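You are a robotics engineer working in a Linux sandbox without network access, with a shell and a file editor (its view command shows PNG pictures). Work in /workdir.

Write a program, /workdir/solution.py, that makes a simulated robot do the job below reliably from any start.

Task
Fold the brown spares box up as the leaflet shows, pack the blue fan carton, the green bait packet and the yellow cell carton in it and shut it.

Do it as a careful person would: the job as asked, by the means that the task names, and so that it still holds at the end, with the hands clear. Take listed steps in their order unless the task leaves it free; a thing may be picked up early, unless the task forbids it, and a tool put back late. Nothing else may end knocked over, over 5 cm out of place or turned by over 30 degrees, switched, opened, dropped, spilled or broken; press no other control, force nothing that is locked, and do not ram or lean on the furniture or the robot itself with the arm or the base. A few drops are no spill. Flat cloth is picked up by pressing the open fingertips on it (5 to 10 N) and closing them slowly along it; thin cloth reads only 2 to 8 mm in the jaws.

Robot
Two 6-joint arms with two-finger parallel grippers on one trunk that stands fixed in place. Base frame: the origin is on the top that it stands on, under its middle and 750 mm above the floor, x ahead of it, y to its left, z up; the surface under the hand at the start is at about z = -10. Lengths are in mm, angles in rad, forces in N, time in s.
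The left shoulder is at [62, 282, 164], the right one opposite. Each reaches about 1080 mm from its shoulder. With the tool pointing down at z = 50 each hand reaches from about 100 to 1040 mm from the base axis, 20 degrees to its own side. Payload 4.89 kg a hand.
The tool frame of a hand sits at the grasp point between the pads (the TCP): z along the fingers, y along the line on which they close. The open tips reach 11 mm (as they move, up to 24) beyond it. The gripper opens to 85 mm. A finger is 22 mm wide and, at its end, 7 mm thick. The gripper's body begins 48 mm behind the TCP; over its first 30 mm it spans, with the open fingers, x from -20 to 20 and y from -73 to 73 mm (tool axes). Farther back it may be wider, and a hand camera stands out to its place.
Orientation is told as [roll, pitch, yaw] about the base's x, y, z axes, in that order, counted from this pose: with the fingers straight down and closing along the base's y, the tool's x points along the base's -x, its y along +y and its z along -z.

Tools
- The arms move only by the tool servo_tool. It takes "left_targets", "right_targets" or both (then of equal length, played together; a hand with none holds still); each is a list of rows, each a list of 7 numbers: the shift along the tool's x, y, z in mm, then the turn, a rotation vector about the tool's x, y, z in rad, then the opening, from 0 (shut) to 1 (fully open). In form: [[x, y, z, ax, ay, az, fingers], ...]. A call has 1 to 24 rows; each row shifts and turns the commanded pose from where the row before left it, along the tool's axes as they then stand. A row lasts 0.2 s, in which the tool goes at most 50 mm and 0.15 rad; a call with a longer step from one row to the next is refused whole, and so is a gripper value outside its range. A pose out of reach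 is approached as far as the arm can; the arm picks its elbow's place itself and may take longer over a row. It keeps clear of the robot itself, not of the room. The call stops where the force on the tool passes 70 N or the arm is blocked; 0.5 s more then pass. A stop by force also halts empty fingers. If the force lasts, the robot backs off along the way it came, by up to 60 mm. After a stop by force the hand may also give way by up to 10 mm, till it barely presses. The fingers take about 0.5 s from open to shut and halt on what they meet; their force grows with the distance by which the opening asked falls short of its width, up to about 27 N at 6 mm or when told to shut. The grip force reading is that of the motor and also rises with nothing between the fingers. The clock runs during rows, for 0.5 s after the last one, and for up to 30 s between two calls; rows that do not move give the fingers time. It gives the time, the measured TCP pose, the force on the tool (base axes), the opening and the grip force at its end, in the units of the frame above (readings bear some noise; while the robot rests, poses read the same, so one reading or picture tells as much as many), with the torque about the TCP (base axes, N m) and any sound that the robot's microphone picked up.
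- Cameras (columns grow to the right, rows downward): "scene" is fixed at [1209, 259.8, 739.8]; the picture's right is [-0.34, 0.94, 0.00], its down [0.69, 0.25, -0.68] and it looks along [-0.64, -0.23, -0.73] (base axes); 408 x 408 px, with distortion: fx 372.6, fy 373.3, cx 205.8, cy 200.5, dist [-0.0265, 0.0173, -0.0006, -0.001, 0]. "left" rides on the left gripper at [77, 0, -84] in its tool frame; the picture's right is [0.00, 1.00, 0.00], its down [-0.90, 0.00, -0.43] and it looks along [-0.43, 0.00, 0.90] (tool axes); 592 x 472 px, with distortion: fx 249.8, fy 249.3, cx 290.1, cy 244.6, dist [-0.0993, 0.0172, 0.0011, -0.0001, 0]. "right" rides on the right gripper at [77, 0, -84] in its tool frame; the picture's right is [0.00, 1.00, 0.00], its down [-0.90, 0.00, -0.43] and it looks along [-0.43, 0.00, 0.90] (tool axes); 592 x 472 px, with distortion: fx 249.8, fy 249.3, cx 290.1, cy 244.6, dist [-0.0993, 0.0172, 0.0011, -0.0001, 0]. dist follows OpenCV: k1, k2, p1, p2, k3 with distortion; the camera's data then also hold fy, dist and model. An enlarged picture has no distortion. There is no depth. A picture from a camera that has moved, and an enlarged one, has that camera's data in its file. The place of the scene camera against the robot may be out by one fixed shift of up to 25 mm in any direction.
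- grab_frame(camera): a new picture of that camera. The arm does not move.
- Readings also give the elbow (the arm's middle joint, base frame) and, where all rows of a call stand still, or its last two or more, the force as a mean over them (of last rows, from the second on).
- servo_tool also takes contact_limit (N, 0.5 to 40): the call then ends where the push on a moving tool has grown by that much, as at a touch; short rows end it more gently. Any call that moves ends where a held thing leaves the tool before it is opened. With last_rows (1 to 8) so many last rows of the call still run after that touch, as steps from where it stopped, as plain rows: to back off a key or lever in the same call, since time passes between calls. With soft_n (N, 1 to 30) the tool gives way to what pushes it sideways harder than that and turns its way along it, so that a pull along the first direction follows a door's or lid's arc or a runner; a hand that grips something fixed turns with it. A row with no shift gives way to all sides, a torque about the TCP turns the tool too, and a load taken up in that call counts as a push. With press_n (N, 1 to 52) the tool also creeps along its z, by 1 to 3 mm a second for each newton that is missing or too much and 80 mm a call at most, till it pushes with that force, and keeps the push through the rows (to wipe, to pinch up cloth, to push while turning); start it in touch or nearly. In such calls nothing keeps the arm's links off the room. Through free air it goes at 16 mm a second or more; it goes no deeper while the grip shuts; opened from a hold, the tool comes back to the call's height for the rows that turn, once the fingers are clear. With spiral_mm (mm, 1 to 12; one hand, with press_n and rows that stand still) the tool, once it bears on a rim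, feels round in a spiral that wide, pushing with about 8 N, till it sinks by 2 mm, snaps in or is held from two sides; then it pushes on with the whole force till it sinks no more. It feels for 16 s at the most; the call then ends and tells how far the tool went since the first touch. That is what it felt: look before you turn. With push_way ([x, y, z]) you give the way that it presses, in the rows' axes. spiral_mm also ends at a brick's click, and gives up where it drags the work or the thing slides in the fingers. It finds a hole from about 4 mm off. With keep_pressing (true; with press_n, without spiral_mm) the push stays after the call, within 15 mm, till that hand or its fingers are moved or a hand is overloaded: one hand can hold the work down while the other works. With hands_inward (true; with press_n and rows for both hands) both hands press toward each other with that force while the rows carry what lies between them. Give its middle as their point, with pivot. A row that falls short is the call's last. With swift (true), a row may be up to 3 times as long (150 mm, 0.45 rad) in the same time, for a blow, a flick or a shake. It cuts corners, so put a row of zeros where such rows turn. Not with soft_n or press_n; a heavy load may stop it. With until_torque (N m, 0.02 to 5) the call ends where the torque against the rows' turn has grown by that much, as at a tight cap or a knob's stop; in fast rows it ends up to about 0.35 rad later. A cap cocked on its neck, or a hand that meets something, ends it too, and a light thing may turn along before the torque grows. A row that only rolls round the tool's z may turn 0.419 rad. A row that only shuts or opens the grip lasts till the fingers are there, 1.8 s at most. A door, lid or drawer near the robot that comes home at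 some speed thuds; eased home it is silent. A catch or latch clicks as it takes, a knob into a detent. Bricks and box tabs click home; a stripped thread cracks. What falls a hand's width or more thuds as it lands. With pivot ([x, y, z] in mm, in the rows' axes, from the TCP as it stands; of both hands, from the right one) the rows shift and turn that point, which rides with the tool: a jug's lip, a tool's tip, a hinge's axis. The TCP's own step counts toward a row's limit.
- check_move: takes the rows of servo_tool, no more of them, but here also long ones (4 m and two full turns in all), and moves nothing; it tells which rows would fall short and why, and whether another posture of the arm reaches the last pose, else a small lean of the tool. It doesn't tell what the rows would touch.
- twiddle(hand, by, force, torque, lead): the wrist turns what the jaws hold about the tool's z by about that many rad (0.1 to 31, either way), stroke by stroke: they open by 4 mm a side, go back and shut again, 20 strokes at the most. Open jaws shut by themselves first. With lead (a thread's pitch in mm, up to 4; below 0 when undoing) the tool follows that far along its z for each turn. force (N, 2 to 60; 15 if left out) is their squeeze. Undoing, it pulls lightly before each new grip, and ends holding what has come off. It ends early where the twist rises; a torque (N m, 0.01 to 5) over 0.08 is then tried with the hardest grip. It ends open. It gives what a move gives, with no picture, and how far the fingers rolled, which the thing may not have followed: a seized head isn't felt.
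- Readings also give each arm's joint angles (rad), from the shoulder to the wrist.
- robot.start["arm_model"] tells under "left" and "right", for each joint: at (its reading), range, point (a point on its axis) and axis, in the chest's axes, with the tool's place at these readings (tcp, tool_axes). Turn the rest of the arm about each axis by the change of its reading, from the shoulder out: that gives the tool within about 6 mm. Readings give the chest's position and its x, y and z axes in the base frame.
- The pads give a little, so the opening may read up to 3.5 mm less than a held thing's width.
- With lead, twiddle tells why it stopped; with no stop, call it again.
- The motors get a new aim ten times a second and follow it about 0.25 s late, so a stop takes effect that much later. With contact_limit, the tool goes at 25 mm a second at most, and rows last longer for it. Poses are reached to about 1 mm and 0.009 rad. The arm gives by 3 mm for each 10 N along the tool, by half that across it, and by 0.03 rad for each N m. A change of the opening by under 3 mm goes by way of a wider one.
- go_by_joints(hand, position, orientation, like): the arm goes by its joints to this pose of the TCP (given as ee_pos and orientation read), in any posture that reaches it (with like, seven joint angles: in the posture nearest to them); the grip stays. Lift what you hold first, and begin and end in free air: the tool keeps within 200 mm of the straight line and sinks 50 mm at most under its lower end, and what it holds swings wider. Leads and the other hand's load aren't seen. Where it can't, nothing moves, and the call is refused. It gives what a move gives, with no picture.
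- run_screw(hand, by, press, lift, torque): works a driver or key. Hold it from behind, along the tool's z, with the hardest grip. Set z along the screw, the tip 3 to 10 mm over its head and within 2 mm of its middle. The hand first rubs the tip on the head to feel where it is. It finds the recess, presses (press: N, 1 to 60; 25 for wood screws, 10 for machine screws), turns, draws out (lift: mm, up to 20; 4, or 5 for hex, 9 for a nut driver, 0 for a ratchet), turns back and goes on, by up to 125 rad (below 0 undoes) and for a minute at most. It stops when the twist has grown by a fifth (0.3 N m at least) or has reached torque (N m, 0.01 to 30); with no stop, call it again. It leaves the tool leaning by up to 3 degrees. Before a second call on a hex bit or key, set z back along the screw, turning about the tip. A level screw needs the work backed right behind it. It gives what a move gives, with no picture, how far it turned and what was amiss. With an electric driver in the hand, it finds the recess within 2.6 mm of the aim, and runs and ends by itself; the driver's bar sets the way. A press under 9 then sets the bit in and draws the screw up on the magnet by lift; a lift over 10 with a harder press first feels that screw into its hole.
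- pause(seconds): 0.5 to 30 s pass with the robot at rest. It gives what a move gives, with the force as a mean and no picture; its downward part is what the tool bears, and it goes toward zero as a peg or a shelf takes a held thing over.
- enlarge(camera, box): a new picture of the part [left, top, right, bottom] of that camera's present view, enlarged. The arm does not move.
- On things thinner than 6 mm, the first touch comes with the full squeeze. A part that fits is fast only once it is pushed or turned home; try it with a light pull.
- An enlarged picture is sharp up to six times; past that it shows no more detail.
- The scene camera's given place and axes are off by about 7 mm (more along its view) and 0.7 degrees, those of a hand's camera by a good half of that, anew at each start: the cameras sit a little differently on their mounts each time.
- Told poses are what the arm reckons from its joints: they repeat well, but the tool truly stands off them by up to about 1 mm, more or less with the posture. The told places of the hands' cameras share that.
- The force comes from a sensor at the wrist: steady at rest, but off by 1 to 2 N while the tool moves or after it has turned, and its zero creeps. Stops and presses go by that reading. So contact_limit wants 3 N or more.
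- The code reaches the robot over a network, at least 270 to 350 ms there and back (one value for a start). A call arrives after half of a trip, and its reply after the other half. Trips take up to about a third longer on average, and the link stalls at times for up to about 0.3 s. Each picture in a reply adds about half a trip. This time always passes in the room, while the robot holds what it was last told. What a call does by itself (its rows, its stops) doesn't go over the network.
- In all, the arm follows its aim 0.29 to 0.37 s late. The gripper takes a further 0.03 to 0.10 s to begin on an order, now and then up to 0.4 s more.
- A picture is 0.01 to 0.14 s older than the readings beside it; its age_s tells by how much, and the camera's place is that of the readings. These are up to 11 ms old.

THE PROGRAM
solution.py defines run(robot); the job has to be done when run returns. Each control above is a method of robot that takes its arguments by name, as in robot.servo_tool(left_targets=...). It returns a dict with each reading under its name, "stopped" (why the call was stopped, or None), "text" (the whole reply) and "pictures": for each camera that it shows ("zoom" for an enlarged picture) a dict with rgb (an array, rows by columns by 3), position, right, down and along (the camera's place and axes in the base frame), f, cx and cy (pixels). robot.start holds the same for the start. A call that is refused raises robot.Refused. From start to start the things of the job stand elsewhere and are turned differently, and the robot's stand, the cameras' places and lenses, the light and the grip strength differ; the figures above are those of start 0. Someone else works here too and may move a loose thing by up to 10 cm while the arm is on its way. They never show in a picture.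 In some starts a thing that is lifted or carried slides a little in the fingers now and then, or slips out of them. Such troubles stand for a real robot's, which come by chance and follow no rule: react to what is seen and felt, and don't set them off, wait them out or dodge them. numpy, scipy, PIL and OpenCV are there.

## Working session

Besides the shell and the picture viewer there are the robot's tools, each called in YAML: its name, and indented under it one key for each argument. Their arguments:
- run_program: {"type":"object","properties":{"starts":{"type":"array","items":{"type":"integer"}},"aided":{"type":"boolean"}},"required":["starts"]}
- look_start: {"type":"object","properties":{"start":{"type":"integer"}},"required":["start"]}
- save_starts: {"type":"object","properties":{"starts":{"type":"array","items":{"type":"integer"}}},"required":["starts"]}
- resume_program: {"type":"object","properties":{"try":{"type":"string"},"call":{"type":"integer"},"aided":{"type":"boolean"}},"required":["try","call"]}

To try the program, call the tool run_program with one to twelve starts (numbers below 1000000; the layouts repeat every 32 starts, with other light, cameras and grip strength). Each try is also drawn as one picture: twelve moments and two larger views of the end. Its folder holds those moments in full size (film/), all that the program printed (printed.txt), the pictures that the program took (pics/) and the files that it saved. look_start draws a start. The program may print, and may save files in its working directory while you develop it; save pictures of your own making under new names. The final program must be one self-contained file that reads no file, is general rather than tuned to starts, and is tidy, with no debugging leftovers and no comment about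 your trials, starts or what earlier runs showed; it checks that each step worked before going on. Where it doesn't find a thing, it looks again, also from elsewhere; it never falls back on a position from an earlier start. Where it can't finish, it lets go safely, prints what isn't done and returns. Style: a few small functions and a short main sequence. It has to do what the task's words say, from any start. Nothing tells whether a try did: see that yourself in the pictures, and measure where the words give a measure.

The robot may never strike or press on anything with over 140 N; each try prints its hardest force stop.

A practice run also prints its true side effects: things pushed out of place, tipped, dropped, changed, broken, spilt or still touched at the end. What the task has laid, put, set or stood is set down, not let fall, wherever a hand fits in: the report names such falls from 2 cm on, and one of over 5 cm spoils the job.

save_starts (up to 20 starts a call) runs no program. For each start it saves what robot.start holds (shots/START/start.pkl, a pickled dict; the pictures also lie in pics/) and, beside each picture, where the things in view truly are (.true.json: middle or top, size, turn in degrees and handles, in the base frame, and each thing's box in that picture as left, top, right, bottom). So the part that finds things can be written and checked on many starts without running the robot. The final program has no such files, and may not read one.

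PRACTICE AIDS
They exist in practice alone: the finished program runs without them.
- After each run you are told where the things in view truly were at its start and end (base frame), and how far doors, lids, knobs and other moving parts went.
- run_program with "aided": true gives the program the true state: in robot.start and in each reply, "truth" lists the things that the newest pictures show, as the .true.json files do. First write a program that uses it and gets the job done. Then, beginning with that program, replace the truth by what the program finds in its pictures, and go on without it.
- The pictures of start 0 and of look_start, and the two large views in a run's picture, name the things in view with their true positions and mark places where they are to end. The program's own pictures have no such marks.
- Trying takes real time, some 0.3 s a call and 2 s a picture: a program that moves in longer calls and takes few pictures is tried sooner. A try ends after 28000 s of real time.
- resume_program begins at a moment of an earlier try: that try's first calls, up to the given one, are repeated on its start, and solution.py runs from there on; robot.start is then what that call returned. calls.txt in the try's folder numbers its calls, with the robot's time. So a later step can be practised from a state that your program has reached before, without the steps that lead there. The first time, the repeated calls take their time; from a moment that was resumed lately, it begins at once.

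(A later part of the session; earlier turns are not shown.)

run_program:
  starts: [0,1,2,4,5,6,7,8,9,10,14,31]
  aided: true

```text
start 0: the program ran to its end; ended at 912 s after 297 calls; force stops 0; side effects: none; picture: runs/056_start0/film.png
truly, at the start (base frame, mm): brown spares box middle [769.0, 53.0, -8.0], turned 124.0 degrees; blue fan carton middle [430.0, -56.0, 11.0], turned 11.0 degrees; brown spares box inside top [767.0, 52.0, -7.0], turned 124.0 degrees; green bait packet middle [409.0, 27.0, 11.0], turned 14.0 degrees; yellow cell carton middle [389.0, 109.0, 12.0], turned 17.0 degrees; brown spares box right side middle [711.0, 140.0, -8.0], turned to -0.0 degrees (shut 90.0, open 0.0); brown spares box right front ear middle [783.0, 188.0, -8.0], turned to -0.0 degrees (shut 90.0, open 0.0); brown spares box right back ear middle [641.0, 93.0, -8.0], turned to 0.0 degrees (shut 90.0, open 0.0); box leaflet middle [647.0, -333.0, 123.0], turned 177.0 degrees; brown spares box lid flap middle [571.0, -79.0, -8.0], turned to 0.0 degrees (shut 90.0, open 0.0); brown spares box right lid wing middle [579.0, 38.0, -8.0], turned to 0.0 degrees (shut 90.0, open 0.0); brown spares box left lid wing middle [683.0, -117.0, -8.0], turned to 0.0 degrees (shut 90.0, open 0.0); brown spares box lid middle [633.0, -38.0, -8.0], turned to -0.0 degrees (shut 90.0, open 0.0); brown spares box front wall middle [839.0, 100.0, -8.0], turned to -0.0 degrees (shut 90.0, open 0.0); brown spares box back wall middle [699.0, 6.0, -8.0], turned to -0.0 degrees (shut 90.0, open 0.0); brown spares box wall top middle [860.0, 115.0, -8.0], turned to -0.0 degrees (shut 90.0, open 0.0)
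truly, at the end (base frame, mm): brown spares box middle [732.0, 123.0, -8.0], turned -19.0 degrees; blue fan carton middle [694.0, 121.0, 2.0], turned -21.0 degrees; brown spares box inside top [733.0, 125.0, -7.0], turned -19.0 degrees; green bait packet middle [767.0, 141.0, 2.0], turned -109.0 degrees; yellow cell carton middle [760.0, 91.0, 3.0], turned -109.0 degrees; brown spares box wall top middle [713.0, 68.0, 37.0], turned to 87.0 degrees (shut 90.0, open 0.0); brown spares box back wall middle [753.0, 182.0, 14.0], turned to 87.2 degrees (shut 90.0, open 0.0); brown spares box lid middle [734.0, 130.0, 37.0], turned to 92.4 degrees (shut 90.0, open 0.0); brown spares box lid flap middle [715.0, 75.0, 19.0], turned to 85.6 degrees (shut 90.0, open 0.0); brown spares box front wall middle [712.0, 65.0, 14.0], turned to 89.4 degrees (shut 90.0, open 0.0); brown spares box right back ear middle [804.0, 160.0, 14.0], turned to 89.4 degrees (shut 90.0, open 0.0); brown spares box inner wall middle [714.0, 71.0, 15.0], turned to 93.6 degrees (shut 90.0, open 0.0); brown spares box left back ear middle [698.0, 197.0, 14.0], turned to 89.4 degrees (shut 90.0, open 0.0); brown spares box right lid wing middle [804.0, 103.0, 21.0], turned to 96.7 degrees (shut 90.0, open 0.0); brown spares box left lid wing middle [663.0, 152.0, 21.0], turned to 97.2 degrees (shut 90.0, open 0.0); brown spares box right side middle [809.0, 96.0, 14.0], turned to 89.8 degrees (shut 90.0, open 0.0)
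truly, parts that move: brown spares box right side turns from 90 (shut) to 0 (open) degrees: -0 at the start, -0 to 151 on the way, 89.8 at the end; brown spares box right front ear turns from 90 (shut) to 0 (open) degrees: -0 at the start, -46.4 to 136.6 on the way, 89.6 at the end; brown spares box right back ear turns from 90 (shut) to 0 (open) degrees: 0 at the start, -46.4 to 156.7 on the way, 89.4 at the end; brown spares box lid flap turns from 90 (shut) to 0 (open) degrees: 0 at the start, 0 to 103.6 on the way, 85.6 at the end; brown spares box right lid wing turns from 90 (shut) to 0 (open) degrees: 0 at the start, 0 to 164 on the way, 96.7 at the end; brown spares box left lid wing turns from 90 (shut) to 0 (open) degrees: 0 at the start, 0 to 164.3 on the way, 97.2 at the end; brown spares box lid turns from 90 (shut) to 0 (open) degrees: -0 at the start, -0.5 to 92.5 on the way, 92.4 at the end; brown spares box front wall turns from 90 (shut) to 0 (open) degrees: -0 at the start, -0.1 to 90.5 on the way, 89.4 at the end
297 The box is folded, packed and shut.

start 1: the program ran to its end; ended at 946 s after 305 calls; force stops 0; side effects: none; picture: runs/056_start1/film.png
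truly, at the start (base frame, mm): brown spares box middle [773.0, 38.0, -8.0], turned -112.0 degrees; blue fan carton middle [290.0, -6.0, 11.0], turned -65.0 degrees; brown spares box inside top [775.0, 38.0, -7.0], turned -112.0 degrees; green bait packet middle [365.0, 35.0, 11.0], turned -62.0 degrees; yellow cell carton middle [440.0, 75.0, 12.0], turned -58.0 degrees; box leaflet middle [746.0, -364.0, 123.0], turned 160.0 degrees; brown spares box right front ear middle [653.0, -25.0, -8.0], turned to -0.0 degrees (shut 90.0, open 0.0); brown spares box left front ear middle [732.0, 167.0, -8.0], turned to -0.0 degrees (shut 90.0, open 0.0); brown spares box right side middle [734.0, -58.0, -8.0], turned to -0.0 degrees (shut 90.0, open 0.0); brown spares box right back ear middle [811.0, -90.0, -8.0], turned to 0.0 degrees (shut 90.0, open 0.0); brown spares box inner wall middle [648.0, 90.0, -8.0], turned to 0.0 degrees (shut 90.0, open 0.0); brown spares box wall top middle [671.0, 80.0, -8.0], turned to -0.0 degrees (shut 90.0, open 0.0); brown spares box left side middle [813.0, 135.0, -8.0], turned to -0.0 degrees (shut 90.0, open 0.0); brown spares box front wall middle [695.0, 70.0, -8.0], turned to -0.0 degrees (shut 90.0, open 0.0); narrow parts board middle [365.0, 35.0, -4.0], turned -62.0 degrees; brown spares box right lid wing middle [891.0, -111.0, -8.0], turned to 0.0 degrees (shut 90.0, open 0.0)
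truly, at the end (base frame, mm): brown spares box middle [730.0, 128.0, -8.0], turned -20.0 degrees; blue fan carton middle [695.0, 126.0, 2.0], turned -110.0 degrees; brown spares box inside top [730.0, 129.0, -7.0], turned -20.0 degrees; green bait packet middle [764.0, 147.0, 2.0], turned -110.0 degrees; yellow cell carton middle [759.0, 97.0, 3.0], turned -110.0 degrees; brown spares box wall top middle [710.0, 72.0, 37.0], turned to 85.0 degrees (shut 90.0, open 0.0); brown spares box back wall middle [751.0, 187.0, 14.0], turned to 87.2 degrees (shut 90.0, open 0.0); brown spares box lid middle [732.0, 134.0, 37.0], turned to 92.4 degrees (shut 90.0, open 0.0); brown spares box lid flap middle [713.0, 80.0, 19.0], turned to 85.6 degrees (shut 90.0, open 0.0); brown spares box front wall middle [709.0, 69.0, 14.0], turned to 89.5 degrees (shut 90.0, open 0.0); brown spares box right back ear middle [802.0, 164.0, 14.0], turned to 89.4 degrees (shut 90.0, open 0.0); brown spares box inner wall middle [711.0, 75.0, 15.0], turned to 95.5 degrees (shut 90.0, open 0.0); brown spares box left back ear middle [697.0, 201.0, 14.0], turned to 89.4 degrees (shut 90.0, open 0.0); brown spares box right lid wing middle [802.0, 106.0, 21.0], turned to 95.9 degrees (shut 90.0, open 0.0); brown spares box left lid wing middle [661.0, 157.0, 21.0], turned to 96.5 degrees (shut 90.0, open 0.0); brown spares box right side middle [807.0, 100.0, 14.0], turned to 89.9 degrees (shut 90.0, open 0.0)
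truly, parts that move: brown spares box right front ear turns from 90 (shut) to 0 (open) degrees: -0 at the start, -41.4 to 135.4 on the way, 89.6 at the end; brown spares box left front ear turns from 90 (shut) to 0 (open) degrees: -0 at the start, -43.4 to 135 on the way, 89.6 at the end; brown spares box right side turns from 90 (shut) to 0 (open) degrees: -0 at the start, -0 to 149.8 on the way, 89.9 at the end; brown spares box right back ear turns from 90 (shut) to 0 (open) degrees: 0 at the start, -41.4 to 157.7 on the way, 89.4 at the end; brown spares box inner wall turns from 90 (shut) to 0 (open) degrees: 0 at the start, -1.5 to 109.7 on the way, 95.5 at the end; brown spares box wall top turns from 90 (shut) to 0 (open) degrees: -0 at the start, -0 to 97.8 on the way, 85 at the end; brown spares box left side turns from 90 (shut) to 0 (open) degrees: -0 at the start, -0 to 150.3 on the way, 90.1 at the end; brown spares box front wall turns from 90 (shut) to 0 (open) degrees: -0 at the start, -0.1 to 90.5 on the way, 89.5 at the end
305 The box is folded, packed and shut.

start 2: the program ran to its end; ended at 969 s after 309 calls; force stops 0; side effects: none; picture: runs/056_start2/film.png
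truly, at the start (base frame, mm): brown spares box middle [644.0, -81.0, -8.0], turned -94.0 degrees; blue fan carton middle [436.0, 56.0, 11.0], turned 58.0 degrees; brown spares box inside top [646.0, -81.0, -7.0], turned -94.0 degrees; green bait packet middle [362.0, 96.0, 11.0], turned 62.0 degrees; yellow cell carton middle [287.0, 137.0, 12.0], turned 65.0 degrees; box leaflet middle [683.0, -329.0, 123.0], turned 176.0 degrees; brown spares box right front ear middle [551.0, -179.0, -8.0], turned to -0.0 degrees (shut 90.0, open 0.0); brown spares box right side middle [637.0, -185.0, -8.0], turned to -0.0 degrees (shut 90.0, open 0.0); brown spares box wall top middle [534.0, -74.0, -8.0], turned to -0.0 degrees (shut 90.0, open 0.0); brown spares box inner wall middle [509.0, -72.0, -8.0], turned to 0.0 degrees (shut 90.0, open 0.0); brown spares box front wall middle [560.0, -75.0, -8.0], turned to -0.0 degrees (shut 90.0, open 0.0); brown spares box right back ear middle [721.0, -190.0, -8.0], turned to 0.0 degrees (shut 90.0, open 0.0); narrow parts board middle [362.0, 96.0, -4.0], turned 62.0 degrees; brown spares box left front ear middle [565.0, 29.0, -8.0], turned to -0.0 degrees (shut 90.0, open 0.0); brown spares box back wall middle [728.0, -87.0, -8.0], turned to -0.0 degrees (shut 90.0, open 0.0); brown spares box left side middle [651.0, 23.0, -8.0], turned to -0.0 degrees (shut 90.0, open 0.0)
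truly, at the end (base frame, mm): brown spares box middle [731.0, 129.0, -8.0], turned -20.0 degrees; blue fan carton middle [694.0, 126.0, 2.0], turned 69.0 degrees; brown spares box inside top [732.0, 130.0, -7.0], turned -20.0 degrees; green bait packet middle [768.0, 147.0, 2.0], turned 70.0 degrees; yellow cell carton middle [760.0, 99.0, 3.0], turned 69.0 degrees; brown spares box wall top middle [712.0, 74.0, 37.0], turned to 85.6 degrees (shut 90.0, open 0.0); brown spares box back wall middle [753.0, 188.0, 14.0], turned to 87.2 degrees (shut 90.0, open 0.0); brown spares box lid middle [734.0, 136.0, 37.0], turned to 92.3 degrees (shut 90.0, open 0.0); brown spares box lid flap middle [714.0, 82.0, 19.0], turned to 87.1 degrees (shut 90.0, open 0.0); brown spares box front wall middle [711.0, 71.0, 14.0], turned to 89.4 degrees (shut 90.0, open 0.0); brown spares box left back ear middle [698.0, 203.0, 14.0], turned to 89.4 degrees (shut 90.0, open 0.0); brown spares box right back ear middle [804.0, 165.0, 14.0], turned to 89.4 degrees (shut 90.0, open 0.0); brown spares box inner wall middle [713.0, 77.0, 15.0], turned to 93.5 degrees (shut 90.0, open 0.0); brown spares box left lid wing middle [662.0, 158.0, 21.0], turned to 97.1 degrees (shut 90.0, open 0.0); brown spares box right lid wing middle [803.0, 108.0, 21.0], turned to 97.6 degrees (shut 90.0, open 0.0); brown spares box left side middle [655.0, 156.0, 14.0], turned to 89.8 degrees (shut 90.0, open 0.0)
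truly, parts that move: brown spares box right front ear turns from 90 (shut) to 0 (open) degrees: -0 at the start, -39.7 to 135.4 on the way, 89.6 at the end; brown spares box right side turns from 90 (shut) to 0 (open) degrees: -0 at the start, -0 to 149.4 on the way, 89.7 at the end; brown spares box wall top turns from 90 (shut) to 0 (open) degrees: -0 at the start, -0 to 98.6 on the way, 85.6 at the end; brown spares box inner wall turns from 90 (shut) to 0 (open) degrees: 0 at the start, -1.1 to 109.1 on the way, 93.5 at the end; brown spares box front wall turns from 90 (shut) to 0 (open) degrees: -0 at the start, -0.1 to 90.6 on the way, 89.4 at the end; brown spares box right back ear turns from 90 (shut) to 0 (open) degrees: 0 at the start, -39.6 to 158.4 on the way, 89.4 at the end; brown spares box left front ear turns from 90 (shut) to 0 (open) degrees: -0 at the start, -46.2 to 134.9 on the way, 89.6 at the end; brown spares box back wall turns from 90 (shut) to 0 (open) degrees: -0 at the start, -0.2 to 90.6 on the way, 87.2 at the end
309 The box is folded, packed and shut.

start 4: the program ran to its end; ended at 951 s after 299 calls; force stops 0; side effects: none; picture: runs/056_start4/film.png
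truly, at the start (base frame, mm): brown spares box middle [792.0, 39.0, -8.0], turned 38.0 degrees; blue fan carton middle [444.0, 2.0, 11.0], turned 86.0 degrees; brown spares box inside top [791.0, 41.0, -7.0], turned 38.0 degrees; green bait packet middle [359.0, 4.0, 11.0], turned 89.0 degrees; yellow cell carton middle [274.0, 5.0, 12.0], turned 92.0 degrees; box leaflet middle [646.0, -302.0, 123.0], turned 162.0 degrees; brown spares box left front ear middle [764.0, -93.0, -8.0], turned to -0.0 degrees (shut 90.0, open 0.0); brown spares box lid flap middle [646.0, 227.0, -8.0], turned to 0.0 degrees (shut 90.0, open 0.0); brown spares box left side middle [710.0, -25.0, -8.0], turned to -0.0 degrees (shut 90.0, open 0.0); brown spares box lid middle [692.0, 168.0, -8.0], turned to -0.0 degrees (shut 90.0, open 0.0); brown spares box left lid wing middle [617.0, 113.0, -8.0], turned to 0.0 degrees (shut 90.0, open 0.0); brown spares box right lid wing middle [764.0, 228.0, -8.0], turned to 0.0 degrees (shut 90.0, open 0.0); brown spares box inner wall middle [876.0, -68.0, -8.0], turned to 0.0 degrees (shut 90.0, open 0.0); brown spares box wall top middle [860.0, -47.0, -8.0], turned to -0.0 degrees (shut 90.0, open 0.0); brown spares box left back ear middle [659.0, 41.0, -8.0], turned to 0.0 degrees (shut 90.0, open 0.0); brown spares box front wall middle [844.0, -27.0, -8.0], turned to -0.0 degrees (shut 90.0, open 0.0)
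truly, at the end (base frame, mm): brown spares box middle [730.0, 126.0, -8.0], turned -21.0 degrees; blue fan carton middle [692.0, 123.0, 2.0], turned 69.0 degrees; brown spares box inside top [731.0, 128.0, -7.0], turned -21.0 degrees; green bait packet middle [767.0, 142.0, 2.0], turned 69.0 degrees; yellow cell carton middle [757.0, 95.0, 3.0], turned 69.0 degrees; brown spares box wall top middle [710.0, 71.0, 37.0], turned to 86.6 degrees (shut 90.0, open 0.0); brown spares box back wall middle [752.0, 185.0, 14.0], turned to 87.2 degrees (shut 90.0, open 0.0); brown spares box lid middle [733.0, 133.0, 37.0], turned to 92.4 degrees (shut 90.0, open 0.0); brown spares box lid flap middle [712.0, 79.0, 19.0], turned to 85.9 degrees (shut 90.0, open 0.0); brown spares box front wall middle [708.0, 68.0, 14.0], turned to 89.4 degrees (shut 90.0, open 0.0); brown spares box left back ear middle [698.0, 200.0, 14.0], turned to 89.4 degrees (shut 90.0, open 0.0); brown spares box right back ear middle [803.0, 161.0, 14.0], turned to 89.4 degrees (shut 90.0, open 0.0); brown spares box inner wall middle [711.0, 74.0, 15.0], turned to 93.7 degrees (shut 90.0, open 0.0); brown spares box left lid wing middle [662.0, 156.0, 21.0], turned to 97.2 degrees (shut 90.0, open 0.0); brown spares box right lid wing middle [802.0, 104.0, 21.0], turned to 96.6 degrees (shut 90.0, open 0.0); brown spares box left side middle [654.0, 155.0, 14.0], turned to 89.9 degrees (shut 90.0, open 0.0)
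truly, parts that move: brown spares box left front ear turns from 90 (shut) to 0 (open) degrees: -0 at the start, -49.9 to 137.2 on the way, 89.6 at the end; brown spares box lid flap turns from 90 (shut) to 0 (open) degrees: 0 at the start, -0.2 to 108.5 on the way, 85.9 at the end; brown spares box left side turns from 90 (shut) to 0 (open) degrees: -0 at the start, -0 to 151.9 on the way, 89.9 at the end; brown spares box lid turns from 90 (shut) to 0 (open) degrees: -0 at the start, -0.4 to 92.5 on the way, 92.4 at the end; brown spares box left lid wing turns from 90 (shut) to 0 (open) degrees: 0 at the start, 0 to 164.2 on the way, 97.2 at the end; brown spares box right lid wing turns from 90 (shut) to 0 (open) degrees: 0 at the start, 0 to 163.5 on the way, 96.6 at the end; brown spares box inner wall turns from 90 (shut) to 0 (open) degrees: 0 at the start, 0 to 109 on the way, 93.7 at the end; brown spares box wall top turns from 90 (shut) to 0 (open) degrees: -0 at the start, -0 to 98.2 on the way, 86.6 at the end
299 The box is folded, packed and shut.

start 5: the program ran to its end; ended at 934 s after 297 calls; force stops 0; side effects: none; picture: runs/056_start5/film.png
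truly, at the start (base frame, mm): brown spares box middle [719.0, 1.0, -8.0], turned -62.0 degrees; blue fan carton middle [427.0, -90.0, 11.0], turned 45.0 degrees; brown spares box inside top [720.0, 2.0, -7.0], turned -62.0 degrees; green bait packet middle [363.0, -34.0, 11.0], turned 49.0 degrees; yellow cell carton middle [299.0, 22.0, 12.0], turned 52.0 degrees; box leaflet middle [665.0, -329.0, 123.0], turned -179.0 degrees; brown spares box left front ear middle [593.0, 51.0, -8.0], turned to -0.0 degrees (shut 90.0, open 0.0); brown spares box left side middle [669.0, 92.0, -8.0], turned to -0.0 degrees (shut 90.0, open 0.0); brown spares box left back ear middle [743.0, 132.0, -8.0], turned to 0.0 degrees (shut 90.0, open 0.0); brown spares box front wall middle [644.0, -39.0, -8.0], turned to -0.0 degrees (shut 90.0, open 0.0); brown spares box wall top middle [622.0, -52.0, -8.0], turned to -0.0 degrees (shut 90.0, open 0.0); brown spares box inner wall middle [599.0, -64.0, -8.0], turned to 0.0 degrees (shut 90.0, open 0.0); narrow parts board middle [363.0, -34.0, -4.0], turned 49.0 degrees; brown spares box right front ear middle [692.0, -132.0, -8.0], turned to -0.0 degrees (shut 90.0, open 0.0); brown spares box left lid wing middle [820.0, 162.0, -8.0], turned to 0.0 degrees (shut 90.0, open 0.0); brown spares box back wall middle [793.0, 41.0, -8.0], turned to -0.0 degrees (shut 90.0, open 0.0)
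truly, at the end (base frame, mm): brown spares box middle [730.0, 127.0, -8.0], turned -20.0 degrees; blue fan carton middle [692.0, 126.0, 2.0], turned 68.0 degrees; brown spares box inside top [730.0, 128.0, -7.0], turned -20.0 degrees; green bait packet middle [765.0, 143.0, 2.0], turned 70.0 degrees; yellow cell carton middle [757.0, 96.0, 3.0], turned 69.0 degrees; brown spares box wall top middle [710.0, 72.0, 37.0], turned to 83.9 degrees (shut 90.0, open 0.0); brown spares box back wall middle [752.0, 186.0, 14.0], turned to 87.2 degrees (shut 90.0, open 0.0); brown spares box lid middle [732.0, 134.0, 37.0], turned to 92.3 degrees (shut 90.0, open 0.0); brown spares box left back ear middle [697.0, 201.0, 14.0], turned to 89.4 degrees (shut 90.0, open 0.0); brown spares box right back ear middle [803.0, 162.0, 14.0], turned to 89.4 degrees (shut 90.0, open 0.0); brown spares box lid flap middle [712.0, 80.0, 19.0], turned to 86.5 degrees (shut 90.0, open 0.0); brown spares box front wall middle [708.0, 69.0, 14.0], turned to 89.4 degrees (shut 90.0, open 0.0); brown spares box inner wall middle [711.0, 75.0, 15.0], turned to 95.8 degrees (shut 90.0, open 0.0); brown spares box left lid wing middle [661.0, 157.0, 21.0], turned to 97.1 degrees (shut 90.0, open 0.0); brown spares box right lid wing middle [802.0, 105.0, 21.0], turned to 97.6 degrees (shut 90.0, open 0.0); brown spares box left side middle [653.0, 155.0, 14.0], turned to 89.9 degrees (shut 90.0, open 0.0)
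truly, parts that move: brown spares box left front ear turns from 90 (shut) to 0 (open) degrees: -0 at the start, -54.3 to 136.9 on the way, 89.6 at the end; brown spares box left side turns from 90 (shut) to 0 (open) degrees: -0 at the start, -0 to 153.2 on the way, 89.9 at the end; brown spares box left back ear turns from 90 (shut) to 0 (open) degrees: 0 at the start, -54.3 to 159.3 on the way, 89.4 at the end; brown spares box front wall turns from 90 (shut) to 0 (open) degrees: -0 at the start, -0 to 90.5 on the way, 89.4 at the end; brown spares box wall top turns from 90 (shut) to 0 (open) degrees: -0 at the start, -0 to 98 on the way, 83.9 at the end; brown spares box inner wall turns from 90 (shut) to 0 (open) degrees: 0 at the start, 0 to 110.6 on the way, 95.8 at the end; brown spares box right front ear turns from 90 (shut) to 0 (open) degrees: -0 at the start, -44 to 134.8 on the way, 89.6 at the end; brown spares box left lid wing turns from 90 (shut) to 0 (open) degrees: 0 at the start, 0 to 165.3 on the way, 97.1 at the end
297 The box is folded, packed and shut.

start 6: the program ran to its end; ended at 989 s after 316 calls; force stops 0; side effects: none; picture: runs/056_start6/film.png
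truly, at the start (base frame, mm): brown spares box middle [675.0, -28.0, -8.0], turned -125.0 degrees; blue fan carton middle [423.0, -9.0, 11.0], turned 41.0 degrees; brown spares box inside top [676.0, -29.0, -7.0], turned -125.0 degrees; green bait packet middle [364.0, 51.0, 11.0], turned 45.0 degrees; yellow cell carton middle [304.0, 112.0, 12.0], turned 48.0 degrees; brown spares box right side middle [615.0, -113.0, -8.0], turned to -0.0 degrees (shut 90.0, open 0.0); brown spares box right front ear middle [544.0, -63.0, -8.0], turned to -0.0 degrees (shut 90.0, open 0.0); brown spares box right back ear middle [683.0, -161.0, -8.0], turned to 0.0 degrees (shut 90.0, open 0.0); brown spares box inner wall middle [564.0, 50.0, -8.0], turned to 0.0 degrees (shut 90.0, open 0.0); brown spares box left front ear middle [664.0, 107.0, -8.0], turned to -0.0 degrees (shut 90.0, open 0.0); box leaflet middle [762.0, -347.0, 123.0], turned 159.0 degrees; narrow parts board middle [364.0, 51.0, -4.0], turned 45.0 degrees; brown spares box wall top middle [585.0, 35.0, -8.0], turned to -0.0 degrees (shut 90.0, open 0.0); brown spares box front wall middle [606.0, 21.0, -8.0], turned to -0.0 degrees (shut 90.0, open 0.0); brown spares box right lid wing middle [757.0, -200.0, -8.0], turned to 0.0 degrees (shut 90.0, open 0.0); brown spares box back wall middle [744.0, -77.0, -8.0], turned to -0.0 degrees (shut 90.0, open 0.0)
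truly, at the end (base frame, mm): brown spares box middle [734.0, 143.0, -8.0], turned -19.0 degrees; blue fan carton middle [697.0, 140.0, 2.0], turned 70.0 degrees; brown spares box inside top [734.0, 144.0, -7.0], turned -19.0 degrees; green bait packet middle [770.0, 162.0, 2.0], turned 71.0 degrees; yellow cell carton middle [762.0, 114.0, 3.0], turned 71.0 degrees; brown spares box lid middle [736.0, 150.0, 39.0], turned to 90.0 degrees (shut 90.0, open 0.0); brown spares box wall top middle [714.0, 87.0, 37.0], turned to 86.5 degrees (shut 90.0, open 0.0); brown spares box back wall middle [754.0, 202.0, 14.0], turned to 86.9 degrees (shut 90.0, open 0.0); brown spares box left back ear middle [700.0, 216.0, 14.0], turned to 89.3 degrees (shut 90.0, open 0.0); brown spares box right back ear middle [806.0, 179.0, 14.0], turned to 89.3 degrees (shut 90.0, open 0.0); brown spares box lid flap middle [717.0, 95.0, 24.0], turned to 88.9 degrees (shut 90.0, open 0.0); brown spares box front wall middle [713.0, 84.0, 14.0], turned to 89.3 degrees (shut 90.0, open 0.0); brown spares box inner wall middle [716.0, 91.0, 15.0], turned to 92.5 degrees (shut 90.0, open 0.0); brown spares box left lid wing middle [664.0, 171.0, 23.0], turned to 96.2 degrees (shut 90.0, open 0.0); brown spares box right lid wing middle [806.0, 122.0, 23.0], turned to 95.5 degrees (shut 90.0, open 0.0); brown spares box left side middle [657.0, 169.0, 14.0], turned to 89.8 degrees (shut 90.0, open 0.0)
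truly, parts that move: brown spares box right side turns from 90 (shut) to 0 (open) degrees: -0 at the start, -0 to 150.5 on the way, 89.8 at the end; brown spares box right front ear turns from 90 (shut) to 0 (open) degrees: -0 at the start, -44.2 to 135.1 on the way, 89.6 at the end; brown spares box right back ear turns from 90 (shut) to 0 (open) degrees: 0 at the start, -44.2 to 157.3 on the way, 89.3 at the end; brown spares box inner wall turns from 90 (shut) to 0 (open) degrees: 0 at the start, -1.5 to 108.8 on the way, 92.5 at the end; brown spares box left front ear turns from 90 (shut) to 0 (open) degrees: -0 at the start, -37.8 to 137.1 on the way, 89.6 at the end; brown spares box wall top turns from 90 (shut) to 0 (open) degrees: -0 at the start, -0 to 97.7 on the way, 86.5 at the end; brown spares box front wall turns from 90 (shut) to 0 (open) degrees: -0 at the start, -0.1 to 90.5 on the way, 89.3 at the end; brown spares box right lid wing turns from 90 (shut) to 0 (open) degrees: 0 at the start, 0 to 163.4 on the way, 95.5 at the end
316 The box is folded, packed and shut.

start 7: the program ran to its end; ended at 971 s after 311 calls; force stops 0; side effects: none; picture: runs/056_start7/film.png
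truly, at the start (base frame, mm): brown spares box middle [696.0, 4.0, -8.0], turned -107.0 degrees; blue fan carton middle [424.0, 36.0, 11.0], turned 137.0 degrees; brown spares box inside top [698.0, 4.0, -7.0], turned -107.0 degrees; green bait packet middle [369.0, -29.0, 11.0], turned 140.0 degrees; yellow cell carton middle [314.0, -94.0, 12.0], turned 143.0 degrees; box leaflet middle [793.0, -291.0, 123.0], turned 170.0 degrees; brown spares box left front ear middle [644.0, 129.0, -8.0], turned to -0.0 degrees (shut 90.0, open 0.0); brown spares box inner wall middle [567.0, 44.0, -8.0], turned to 0.0 degrees (shut 90.0, open 0.0); brown spares box wall top middle [591.0, 37.0, -8.0], turned to -0.0 degrees (shut 90.0, open 0.0); brown spares box front wall middle [616.0, 29.0, -8.0], turned to -0.0 degrees (shut 90.0, open 0.0); brown spares box left side middle [727.0, 104.0, -8.0], turned to -0.0 degrees (shut 90.0, open 0.0); brown spares box right side middle [666.0, -95.0, -8.0], turned to -0.0 degrees (shut 90.0, open 0.0); brown spares box right back ear middle [746.0, -120.0, -8.0], turned to 0.0 degrees (shut 90.0, open 0.0); brown spares box right front ear middle [583.0, -70.0, -8.0], turned to -0.0 degrees (shut 90.0, open 0.0); narrow parts board middle [369.0, -29.0, -4.0], turned 140.0 degrees; brown spares box right lid wing middle [827.0, -134.0, -8.0], turned to 0.0 degrees (shut 90.0, open 0.0)
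truly, at the end (base frame, mm): brown spares box middle [726.0, 124.0, -8.0], turned -20.0 degrees; blue fan carton middle [689.0, 122.0, 2.0], turned 160.0 degrees; brown spares box inside top [727.0, 125.0, -7.0], turned -20.0 degrees; green bait packet middle [764.0, 141.0, 2.0], turned 71.0 degrees; yellow cell carton middle [756.0, 95.0, 3.0], turned 70.0 degrees; brown spares box wall top middle [706.0, 69.0, 37.0], turned to 86.7 degrees (shut 90.0, open 0.0); brown spares box back wall middle [748.0, 182.0, 14.0], turned to 87.4 degrees (shut 90.0, open 0.0); brown spares box lid middle [728.0, 130.0, 34.0], turned to 95.5 degrees (shut 90.0, open 0.0); brown spares box front wall middle [705.0, 65.0, 14.0], turned to 89.4 degrees (shut 90.0, open 0.0); brown spares box inner wall middle [707.0, 72.0, 15.0], turned to 93.2 degrees (shut 90.0, open 0.0); brown spares box left back ear middle [694.0, 198.0, 14.0], turned to 89.4 degrees (shut 90.0, open 0.0); brown spares box right back ear middle [799.0, 159.0, 14.0], turned to 89.4 degrees (shut 90.0, open 0.0); brown spares box lid flap middle [709.0, 76.0, 13.0], turned to 83.1 degrees (shut 90.0, open 0.0); brown spares box left lid wing middle [657.0, 154.0, 17.0], turned to 97.1 degrees (shut 90.0, open 0.0); brown spares box right lid wing middle [798.0, 103.0, 17.0], turned to 97.3 degrees (shut 90.0, open 0.0); brown spares box left side middle [649.0, 152.0, 14.0], turned to 89.9 degrees (shut 90.0, open 0.0)
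truly, parts that move: brown spares box left front ear turns from 90 (shut) to 0 (open) degrees: -0 at the start, -50.8 to 136.3 on the way, 89.6 at the end; brown spares box inner wall turns from 90 (shut) to 0 (open) degrees: 0 at the start, -1.5 to 109.3 on the way, 93.2 at the end; brown spares box wall top turns from 90 (shut) to 0 (open) degrees: -0 at the start, -0 to 98.3 on the way, 86.7 at the end; brown spares box front wall turns from 90 (shut) to 0 (open) degrees: -0 at the start, -0.1 to 90.5 on the way, 89.4 at the end; brown spares box left side turns from 90 (shut) to 0 (open) degrees: -0 at the start, -0 to 152.2 on the way, 89.9 at the end; brown spares box right side turns from 90 (shut) to 0 (open) degrees: -0 at the start, -0 to 147.7 on the way, 89.7 at the end; brown spares box right back ear turns from 90 (shut) to 0 (open) degrees: 0 at the start, -32.4 to 158.2 on the way, 89.4 at the end; brown spares box right front ear turns from 90 (shut) to 0 (open) degrees: -0 at the start, -32.4 to 135.9 on the way, 89.6 at the end
311 The box is folded, packed and shut.

start 8: the program ran to its end; ended at 461 s after 138 calls; force stops 0; side effects: none; picture: runs/056_start8/film.png
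truly, at the start (base frame, mm): brown spares box middle [839.0, -50.0, -8.0], turned 29.0 degrees; blue fan carton middle [384.0, 54.0, 11.0], turned -89.0 degrees; brown spares box inside top [838.0, -49.0, -7.0], turned 29.0 degrees; green bait packet middle [468.0, 60.0, 11.0], turned -86.0 degrees; yellow cell carton middle [553.0, 66.0, 12.0], turned -82.0 degrees; narrow parts board middle [468.0, 60.0, -4.0], turned -86.0 degrees; brown spares box lid flap middle [722.0, 157.0, -8.0], turned to 0.0 degrees (shut 90.0, open 0.0); brown spares box left lid wing middle [676.0, 49.0, -8.0], turned to 0.0 degrees (shut 90.0, open 0.0); box leaflet middle [781.0, -366.0, 123.0], turned -162.0 degrees; brown spares box left side middle [748.0, -101.0, -8.0], turned to -0.0 degrees (shut 90.0, open 0.0); brown spares box left back ear middle [707.0, -28.0, -8.0], turned to 0.0 degrees (shut 90.0, open 0.0); brown spares box lid middle [759.0, 92.0, -8.0], turned to -0.0 degrees (shut 90.0, open 0.0); brown spares box left front ear middle [790.0, -177.0, -8.0], turned to -0.0 degrees (shut 90.0, open 0.0)
truly, at the end (base frame, mm): brown spares box middle [761.0, 124.0, -8.0], turned -22.0 degrees; blue fan carton middle [384.0, 54.0, 11.0], turned -89.0 degrees; brown spares box inside top [761.0, 126.0, -7.0], turned -22.0 degrees; green bait packet middle [468.0, 60.0, 11.0], turned -86.0 degrees; yellow cell carton middle [553.0, 66.0, 12.0], turned -82.0 degrees; brown spares box left back ear middle [705.0, 234.0, 14.0], turned to -24.8 degrees (shut 90.0, open 0.0); brown spares box left lid wing middle [735.0, 313.0, -9.0], turned to 0.1 degrees (shut 90.0, open 0.0); brown spares box left side middle [685.0, 154.0, 14.0], turned to 89.4 degrees (shut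 90.0, open 0.0); narrow parts board middle [468.0, 60.0, -4.0], turned -86.0 degrees; brown spares box lid middle [821.0, 276.0, -9.0], turned to -0.2 degrees (shut 90.0, open 0.0); brown spares box lid flap middle [849.0, 345.0, -9.0], turned to -0.0 degrees (shut 90.0, open 0.0); brown spares box back wall middle [792.0, 202.0, -8.0], turned to 0.0 degrees (shut 90.0, open 0.0); brown spares box left front ear middle [643.0, 80.0, 14.0], turned to -24.8 degrees (shut 90.0, open 0.0); brown spares box inner wall middle [711.0, -2.0, -8.0], turned to -0.0 degrees (shut 90.0, open 0.0); brown spares box right back ear middle [844.0, 167.0, 16.0], turned to 61.5 degrees (shut 90.0, open 0.0); brown spares box wall top middle [720.0, 22.0, -8.0], turned to -0.0 degrees (shut 90.0, open 0.0)
truly, parts that move: brown spares box lid flap turns from 90 (shut) to 0 (open) degrees: 0 at the start, 0 to 0 on the way, -0 at the end; brown spares box left lid wing turns from 90 (shut) to 0 (open) degrees: 0 at the start, 0 to 0.1 on the way, 0.1 at the end; brown spares box left side turns from 90 (shut) to 0 (open) degrees: -0 at the start, -0 to 151.6 on the way, 89.4 at the end; brown spares box left back ear turns from 90 (shut) to 0 (open) degrees: 0 at the start, -48.5 to 0.3 on the way, -24.8 at the end; brown spares box lid turns from 90 (shut) to 0 (open) degrees: -0 at the start, -0.2 to -0 on the way, -0.2 at the end; brown spares box left front ear turns from 90 (shut) to 0 (open) degrees: -0 at the start, -48.6 to 0.3 on the way, -24.8 at the end; brown spares box back wall turns from 90 (shut) to 0 (open) degrees: -0 at the start, -0.4 to 0.1 on the way, 0 at the end; brown spares box right lid wing turns from 90 (shut) to 0 (open) degrees: 0 at the start, 0 to 0.1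 on the way, 0 at the end
100 Could not fold up the second side and turn in the back ears: the right back ear does not stay folded.
134 Could not fold up the second side and turn in the back ears: the right back ear does not stay folded.
138 Not done: fold up the second side and turn in the back ears; turn in the front ears and lock the front wall over them; set the back ears square, clear of the back wall; fold the lid's wings and flap; raise the back wall; pack the three things; shut the lid

start 9: the program ran to its end; ended at 949 s after 301 calls; force stops 0; side effects: none; picture: runs/056_start9/film.png
truly, at the start (base frame, mm): brown spares box middle [821.0, -67.0, -8.0], turned 87.0 degrees; blue fan carton middle [465.0, 0.0, 11.0], turned 101.0 degrees; brown spares box inside top [819.0, -67.0, -7.0], turned 87.0 degrees; green bait packet middle [382.0, -22.0, 11.0], turned 105.0 degrees; yellow cell carton middle [300.0, -44.0, 12.0], turned 108.0 degrees; box leaflet middle [804.0, -300.0, 123.0], turned -175.0 degrees; brown spares box left lid wing middle [650.0, -151.0, -8.0], turned to 0.0 degrees (shut 90.0, open 0.0); brown spares box left back ear middle [732.0, -166.0, -8.0], turned to 0.0 degrees (shut 90.0, open 0.0); brown spares box right lid wing middle [661.0, 36.0, -8.0], turned to 0.0 degrees (shut 90.0, open 0.0); brown spares box right back ear middle [743.0, 42.0, -8.0], turned to 0.0 degrees (shut 90.0, open 0.0); brown spares box left side middle [815.0, -171.0, -8.0], turned to -0.0 degrees (shut 90.0, open 0.0); brown spares box lid flap middle [584.0, -53.0, -8.0], turned to 0.0 degrees (shut 90.0, open 0.0); brown spares box lid middle [658.0, -58.0, -8.0], turned to -0.0 degrees (shut 90.0, open 0.0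)
truly, at the end (base frame, mm): brown spares box middle [728.0, 123.0, -8.0], turned -19.0 degrees; blue fan carton middle [692.0, 120.0, 2.0], turned 71.0 degrees; brown spares box inside top [729.0, 125.0, -7.0], turned -19.0 degrees; green bait packet middle [764.0, 143.0, 2.0], turned 72.0 degrees; yellow cell carton middle [756.0, 94.0, 3.0], turned 72.0 degrees; brown spares box wall top middle [709.0, 68.0, 37.0], turned to 85.7 degrees (shut 90.0, open 0.0); brown spares box back wall middle [749.0, 182.0, 14.0], turned to 87.4 degrees (shut 90.0, open 0.0); brown spares box front wall middle [708.0, 65.0, 14.0], turned to 89.4 degrees (shut 90.0, open 0.0); brown spares box lid middle [730.0, 130.0, 33.0], turned to 95.8 degrees (shut 90.0, open 0.0); brown spares box inner wall middle [710.0, 72.0, 15.0], turned to 93.4 degrees (shut 90.0, open 0.0); brown spares box right back ear middle [800.0, 160.0, 14.0], turned to 89.4 degrees (shut 90.0, open 0.0); brown spares box left back ear middle [694.0, 197.0, 14.0], turned to 89.4 degrees (shut 90.0, open 0.0); brown spares box lid flap middle [712.0, 76.0, 12.0], turned to 83.8 degrees (shut 90.0, open 0.0); brown spares box right lid wing middle [801.0, 104.0, 17.0], turned to 97.1 degrees (shut 90.0, open 0.0); brown spares box left lid wing middle [659.0, 153.0, 17.0], turned to 97.0 degrees (shut 90.0, open 0.0); brown spares box right side middle [805.0, 96.0, 14.0], turned to 89.8 degrees (shut 90.0, open 0.0)
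truly, parts that move: brown spares box left lid wing turns from 90 (shut) to 0 (open) degrees: 0 at the start, 0 to 163.8 on the way, 97 at the end; brown spares box left back ear turns from 90 (shut) to 0 (open) degrees: 0 at the start, -52.6 to 155.6 on the way, 89.4 at the end; brown spares box right lid wing turns from 90 (shut) to 0 (open) degrees: 0 at the start, 0 to 163.9 on the way, 97.1 at the end; brown spares box right back ear turns from 90 (shut) to 0 (open) degrees: 0 at the start, -40.3 to 158.8 on the way, 89.4 at the end; brown spares box left side turns from 90 (shut) to 0 (open) degrees: -0 at the start, -0 to 152.7 on the way, 89.9 at the end; brown spares box lid flap turns from 90 (shut) to 0 (open) degrees: 0 at the start, 0 to 107.3 on the way, 83.8 at the end; brown spares box lid turns from 90 (shut) to 0 (open) degrees: -0 at the start, -0.5 to 95.9 on the way, 95.8 at the end; brown spares box back wall turns from 90 (shut) to 0 (open) degrees: 0 at the start, -0.3 to 90.6 on the way, 87.4 at the end
301 The box is folded, packed and shut.

start 10: the program ran to its end; ended at 905 s after 296 calls; force stops 0; side effects: none; picture: runs/056_start10/film.png
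truly, at the start (base frame, mm): brown spares box middle [747.0, 51.0, -8.0], turned -95.0 degrees; blue fan carton middle [427.0, -75.0, 11.0], turned -35.0 degrees; brown spares box inside top [749.0, 51.0, -7.0], turned -95.0 degrees; green bait packet middle [472.0, -2.0, 11.0], turned -31.0 degrees; yellow cell carton middle [516.0, 71.0, 12.0], turned -28.0 degrees; box leaflet middle [720.0, -331.0, 123.0], turned 168.0 degrees; brown spares box left front ear middle [671.0, 162.0, -8.0], turned to -0.0 degrees (shut 90.0, open 0.0); brown spares box left side middle [757.0, 154.0, -8.0], turned to -0.0 degrees (shut 90.0, open 0.0); narrow parts board middle [472.0, -2.0, -4.0], turned -31.0 degrees; brown spares box right front ear middle [651.0, -45.0, -8.0], turned to -0.0 degrees (shut 90.0, open 0.0); brown spares box inner wall middle [612.0, 63.0, -8.0], turned to 0.0 degrees (shut 90.0, open 0.0); brown spares box wall top middle [638.0, 61.0, -8.0], turned to -0.0 degrees (shut 90.0, open 0.0); brown spares box front wall middle [663.0, 59.0, -8.0], turned to -0.0 degrees (shut 90.0, open 0.0); brown spares box left back ear middle [840.0, 146.0, -8.0], turned to 0.0 degrees (shut 90.0, open 0.0); brown spares box right side middle [737.0, -53.0, -8.0], turned to -0.0 degrees (shut 90.0, open 0.0)
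truly, at the end (base frame, mm): brown spares box middle [730.0, 127.0, -8.0], turned -21.0 degrees; blue fan carton middle [692.0, 127.0, 2.0], turned -21.0 degrees; brown spares box inside top [730.0, 129.0, -7.0], turned -21.0 degrees; green bait packet middle [766.0, 144.0, 2.0], turned -110.0 degrees; yellow cell carton middle [755.0, 96.0, 3.0], turned -112.0 degrees; brown spares box wall top middle [709.0, 73.0, 37.0], turned to 84.8 degrees (shut 90.0, open 0.0); brown spares box back wall middle [752.0, 186.0, 14.0], turned to 87.2 degrees (shut 90.0, open 0.0); brown spares box lid middle [732.0, 134.0, 37.0], turned to 92.3 degrees (shut 90.0, open 0.0); brown spares box left back ear middle [698.0, 202.0, 14.0], turned to 89.4 degrees (shut 90.0, open 0.0); brown spares box lid flap middle [712.0, 80.0, 19.0], turned to 86.6 degrees (shut 90.0, open 0.0); brown spares box front wall middle [708.0, 69.0, 14.0], turned to 89.4 degrees (shut 90.0, open 0.0); brown spares box right back ear middle [803.0, 162.0, 14.0], turned to 89.4 degrees (shut 90.0, open 0.0); brown spares box inner wall middle [710.0, 76.0, 15.0], turned to 94.8 degrees (shut 90.0, open 0.0); brown spares box left lid wing middle [661.0, 158.0, 21.0], turned to 96.8 degrees (shut 90.0, open 0.0); brown spares box right lid wing middle [802.0, 105.0, 21.0], turned to 95.7 degrees (shut 90.0, open 0.0); brown spares box left side middle [653.0, 156.0, 14.0], turned to 89.9 degrees (shut 90.0, open 0.0)
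truly, parts that move: brown spares box left front ear turns from 90 (shut) to 0 (open) degrees: -0 at the start, -51.5 to 136.3 on the way, 89.6 at the end; brown spares box left side turns from 90 (shut) to 0 (open) degrees: -0 at the start, -0 to 152.5 on the way, 89.9 at the end; brown spares box right front ear turns from 90 (shut) to 0 (open) degrees: -0 at the start, -41 to 134.9 on the way, 89.6 at the end; brown spares box inner wall turns from 90 (shut) to 0 (open) degrees: 0 at the start, -1.5 to 109.6 on the way, 94.8 at the end; brown spares box wall top turns from 90 (shut) to 0 (open) degrees: -0 at the start, -0 to 98.1 on the way, 84.8 at the end; brown spares box front wall turns from 90 (shut) to 0 (open) degrees: -0 at the start, -0.1 to 90.5 on the way, 89.4 at the end; brown spares box left back ear turns from 90 (shut) to 0 (open) degrees: 0 at the start, -51.5 to 159.6 on the way, 89.4 at the end; brown spares box right side turns from 90 (shut) to 0 (open) degrees: -0 at the start, -0 to 149.7 on the way, 89.7 at the end
296 The box is folded, packed and shut.

start 14: the program ran to its end; ended at 922 s after 296 calls; force stops 0; side effects: none; picture: runs/056_start14/film.png
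truly, at the start (base frame, mm): brown spares box middle [740.0, 50.0, -8.0], turned -108.0 degrees; blue fan carton middle [326.0, -105.0, 11.0], turned -58.0 degrees; brown spares box inside top [741.0, 50.0, -7.0], turned -108.0 degrees; green bait packet middle [395.0, -56.0, 11.0], turned -55.0 degrees; yellow cell carton middle [465.0, -7.0, 12.0], turned -52.0 degrees; box leaflet middle [706.0, -330.0, 123.0], turned 171.0 degrees; brown spares box inner wall middle [611.0, 93.0, -8.0], turned to 0.0 degrees (shut 90.0, open 0.0); brown spares box wall top middle [635.0, 85.0, -8.0], turned to -0.0 degrees (shut 90.0, open 0.0); brown spares box left front ear middle [690.0, 176.0, -8.0], turned to -0.0 degrees (shut 90.0, open 0.0); brown spares box front wall middle [660.0, 77.0, -8.0], turned to -0.0 degrees (shut 90.0, open 0.0); brown spares box right front ear middle [625.0, -22.0, -8.0], turned to -0.0 degrees (shut 90.0, open 0.0); brown spares box left side middle [772.0, 149.0, -8.0], turned to 0.0 degrees (shut 90.0, open 0.0); brown spares box right side middle [707.0, -49.0, -8.0], turned to 0.0 degrees (shut 90.0, open 0.0); narrow parts board middle [395.0, -56.0, -4.0], turned -55.0 degrees; brown spares box right back ear middle [787.0, -75.0, -8.0], turned to 0.0 degrees (shut 90.0, open 0.0)
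truly, at the end (base frame, mm): brown spares box middle [730.0, 125.0, -8.0], turned -20.0 degrees; blue fan carton middle [693.0, 123.0, 2.0], turned -110.0 degrees; brown spares box inside top [731.0, 127.0, -7.0], turned -20.0 degrees; green bait packet middle [767.0, 142.0, 2.0], turned -110.0 degrees; yellow cell carton middle [758.0, 94.0, 3.0], turned -110.0 degrees; brown spares box wall top middle [710.0, 71.0, 37.0], turned to 85.5 degrees (shut 90.0, open 0.0); brown spares box back wall middle [752.0, 184.0, 14.0], turned to 87.2 degrees (shut 90.0, open 0.0); brown spares box lid middle [733.0, 132.0, 37.0], turned to 92.4 degrees (shut 90.0, open 0.0); brown spares box lid flap middle [713.0, 78.0, 19.0], turned to 86.8 degrees (shut 90.0, open 0.0); brown spares box front wall middle [709.0, 67.0, 14.0], turned to 89.4 degrees (shut 90.0, open 0.0); brown spares box right back ear middle [803.0, 161.0, 14.0], turned to 89.4 degrees (shut 90.0, open 0.0); brown spares box left back ear middle [698.0, 200.0, 14.0], turned to 89.4 degrees (shut 90.0, open 0.0); brown spares box inner wall middle [712.0, 74.0, 15.0], turned to 93.8 degrees (shut 90.0, open 0.0); brown spares box left lid wing middle [661.0, 155.0, 21.0], turned to 96.4 degrees (shut 90.0, open 0.0); brown spares box right lid wing middle [803.0, 104.0, 21.0], turned to 95.9 degrees (shut 90.0, open 0.0); brown spares box left side middle [654.0, 154.0, 14.0], turned to 90.0 degrees (shut 90.0, open 0.0)
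truly, parts that move: brown spares box inner wall turns from 90 (shut) to 0 (open) degrees: 0 at the start, 0 to 108.8 on the way, 93.8 at the end; brown spares box wall top turns from 90 (shut) to 0 (open) degrees: -0 at the start, -0 to 98 on the way, 85.5 at the end; brown spares box left front ear turns from 90 (shut) to 0 (open) degrees: -0 at the start, -47.7 to 136.1 on the way, 89.6 at the end; brown spares box front wall turns from 90 (shut) to 0 (open) degrees: -0 at the start, -0.1 to 90.5 on the way, 89.4 at the end; brown spares box right front ear turns from 90 (shut) to 0 (open) degrees: -0 at the start, -35.8 to 134.8 on the way, 89.6 at the end; brown spares box left side turns from 90 (shut) to 0 (open) degrees: 0 at the start, 0 to 151.4 on the way, 90 at the end; brown spares box right side turns from 90 (shut) to 0 (open) degrees: 0 at the start, 0 to 148.5 on the way, 89.8 at the end; brown spares box right back ear turns from 90 (shut) to 0 (open) degrees: 0 at the start, -35.7 to 156.3 on the way, 89.4 at the end
296 The box is folded, packed and shut.

start 31: the program ran to its end; ended at 956 s after 301 calls; force stops 0; side effects: none; picture: runs/056_start31/film.png
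truly, at the start (base frame, mm): brown spares box middle [796.0, 11.0, -8.0], turned 85.0 degrees; blue fan carton middle [403.0, -12.0, 11.0], turned 138.0 degrees; brown spares box inside top [794.0, 11.0, -7.0], turned 85.0 degrees; green bait packet middle [349.0, -78.0, 11.0], turned 141.0 degrees; yellow cell carton middle [296.0, -144.0, 12.0], turned 145.0 degrees; brown spares box right lid wing middle [639.0, 120.0, -8.0], turned to 0.0 degrees (shut 90.0, open 0.0); brown spares box right back ear middle [722.0, 122.0, -8.0], turned to 0.0 degrees (shut 90.0, open 0.0); box leaflet middle [726.0, -260.0, 123.0], turned 169.0 degrees; brown spares box right side middle [806.0, 115.0, -8.0], turned to -0.0 degrees (shut 90.0, open 0.0); brown spares box lid middle [633.0, 26.0, -8.0], turned to -0.0 degrees (shut 90.0, open 0.0); brown spares box back wall middle [712.0, 19.0, -8.0], turned to -0.0 degrees (shut 90.0, open 0.0); brown spares box lid flap middle [559.0, 33.0, -8.0], turned to 0.0 degrees (shut 90.0, open 0.0); brown spares box right front ear middle [892.0, 106.0, -8.0], turned to -0.0 degrees (shut 90.0, open 0.0); brown spares box left lid wing middle [622.0, -66.0, -8.0], turned to 0.0 degrees (shut 90.0, open 0.0); brown spares box left back ear middle [703.0, -85.0, -8.0], turned to 0.0 degrees (shut 90.0, open 0.0); brown spares box front wall middle [880.0, 3.0, -8.0], turned to -0.0 degrees (shut 90.0, open 0.0)
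truly, at the end (base frame, mm): brown spares box middle [730.0, 126.0, -8.0], turned -19.0 degrees; blue fan carton middle [692.0, 125.0, 2.0], turned 160.0 degrees; brown spares box inside top [731.0, 128.0, -7.0], turned -19.0 degrees; green bait packet middle [765.0, 144.0, 2.0], turned 71.0 degrees; yellow cell carton middle [758.0, 95.0, 3.0], turned 70.0 degrees; brown spares box wall top middle [711.0, 71.0, 37.0], turned to 85.0 degrees (shut 90.0, open 0.0); brown spares box back wall middle [751.0, 185.0, 14.0], turned to 87.2 degrees (shut 90.0, open 0.0); brown spares box lid middle [732.0, 133.0, 37.0], turned to 92.3 degrees (shut 90.0, open 0.0); brown spares box lid flap middle [713.0, 78.0, 19.0], turned to 85.7 degrees (shut 90.0, open 0.0); brown spares box front wall middle [709.0, 68.0, 14.0], turned to 89.4 degrees (shut 90.0, open 0.0); brown spares box left back ear middle [697.0, 200.0, 14.0], turned to 89.4 degrees (shut 90.0, open 0.0); brown spares box inner wall middle [712.0, 74.0, 15.0], turned to 95.5 degrees (shut 90.0, open 0.0); brown spares box right back ear middle [802.0, 162.0, 14.0], turned to 89.4 degrees (shut 90.0, open 0.0); brown spares box left lid wing middle [661.0, 155.0, 21.0], turned to 96.8 degrees (shut 90.0, open 0.0); brown spares box right lid wing middle [802.0, 105.0, 21.0], turned to 96.8 degrees (shut 90.0, open 0.0); brown spares box left side middle [653.0, 153.0, 14.0], turned to 90.1 degrees (shut 90.0, open 0.0)
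truly, parts that move: brown spares box right lid wing turns from 90 (shut) to 0 (open) degrees: 0 at the start, 0 to 163.7 on the way, 96.8 at the end; brown spares box right back ear turns from 90 (shut) to 0 (open) degrees: 0 at the start, -40.6 to 158.3 on the way, 89.4 at the end; brown spares box right side turns from 90 (shut) to 0 (open) degrees: -0 at the start, -0 to 149.6 on the way, 89.8 at the end; brown spares box lid turns from 90 (shut) to 0 (open) degrees: -0 at the start, -0.5 to 92.4 on the way, 92.3 at the end; brown spares box back wall turns from 90 (shut) to 0 (open) degrees: -0 at the start, -0.5 to 90.6 on the way, 87.2 at the end; brown spares box lid flap turns from 90 (shut) to 0 (open) degrees: 0 at the start, 0 to 106.3 on the way, 85.7 at the end; brown spares box right front ear turns from 90 (shut) to 0 (open) degrees: -0 at the start, -40.6 to 135.5 on the way, 89.6 at the end; brown spares box left lid wing turns from 90 (shut) to 0 (open) degrees: 0 at the start, 0 to 163.5 on the way, 96.8 at the end
301 The box is folded, packed and shut.
```

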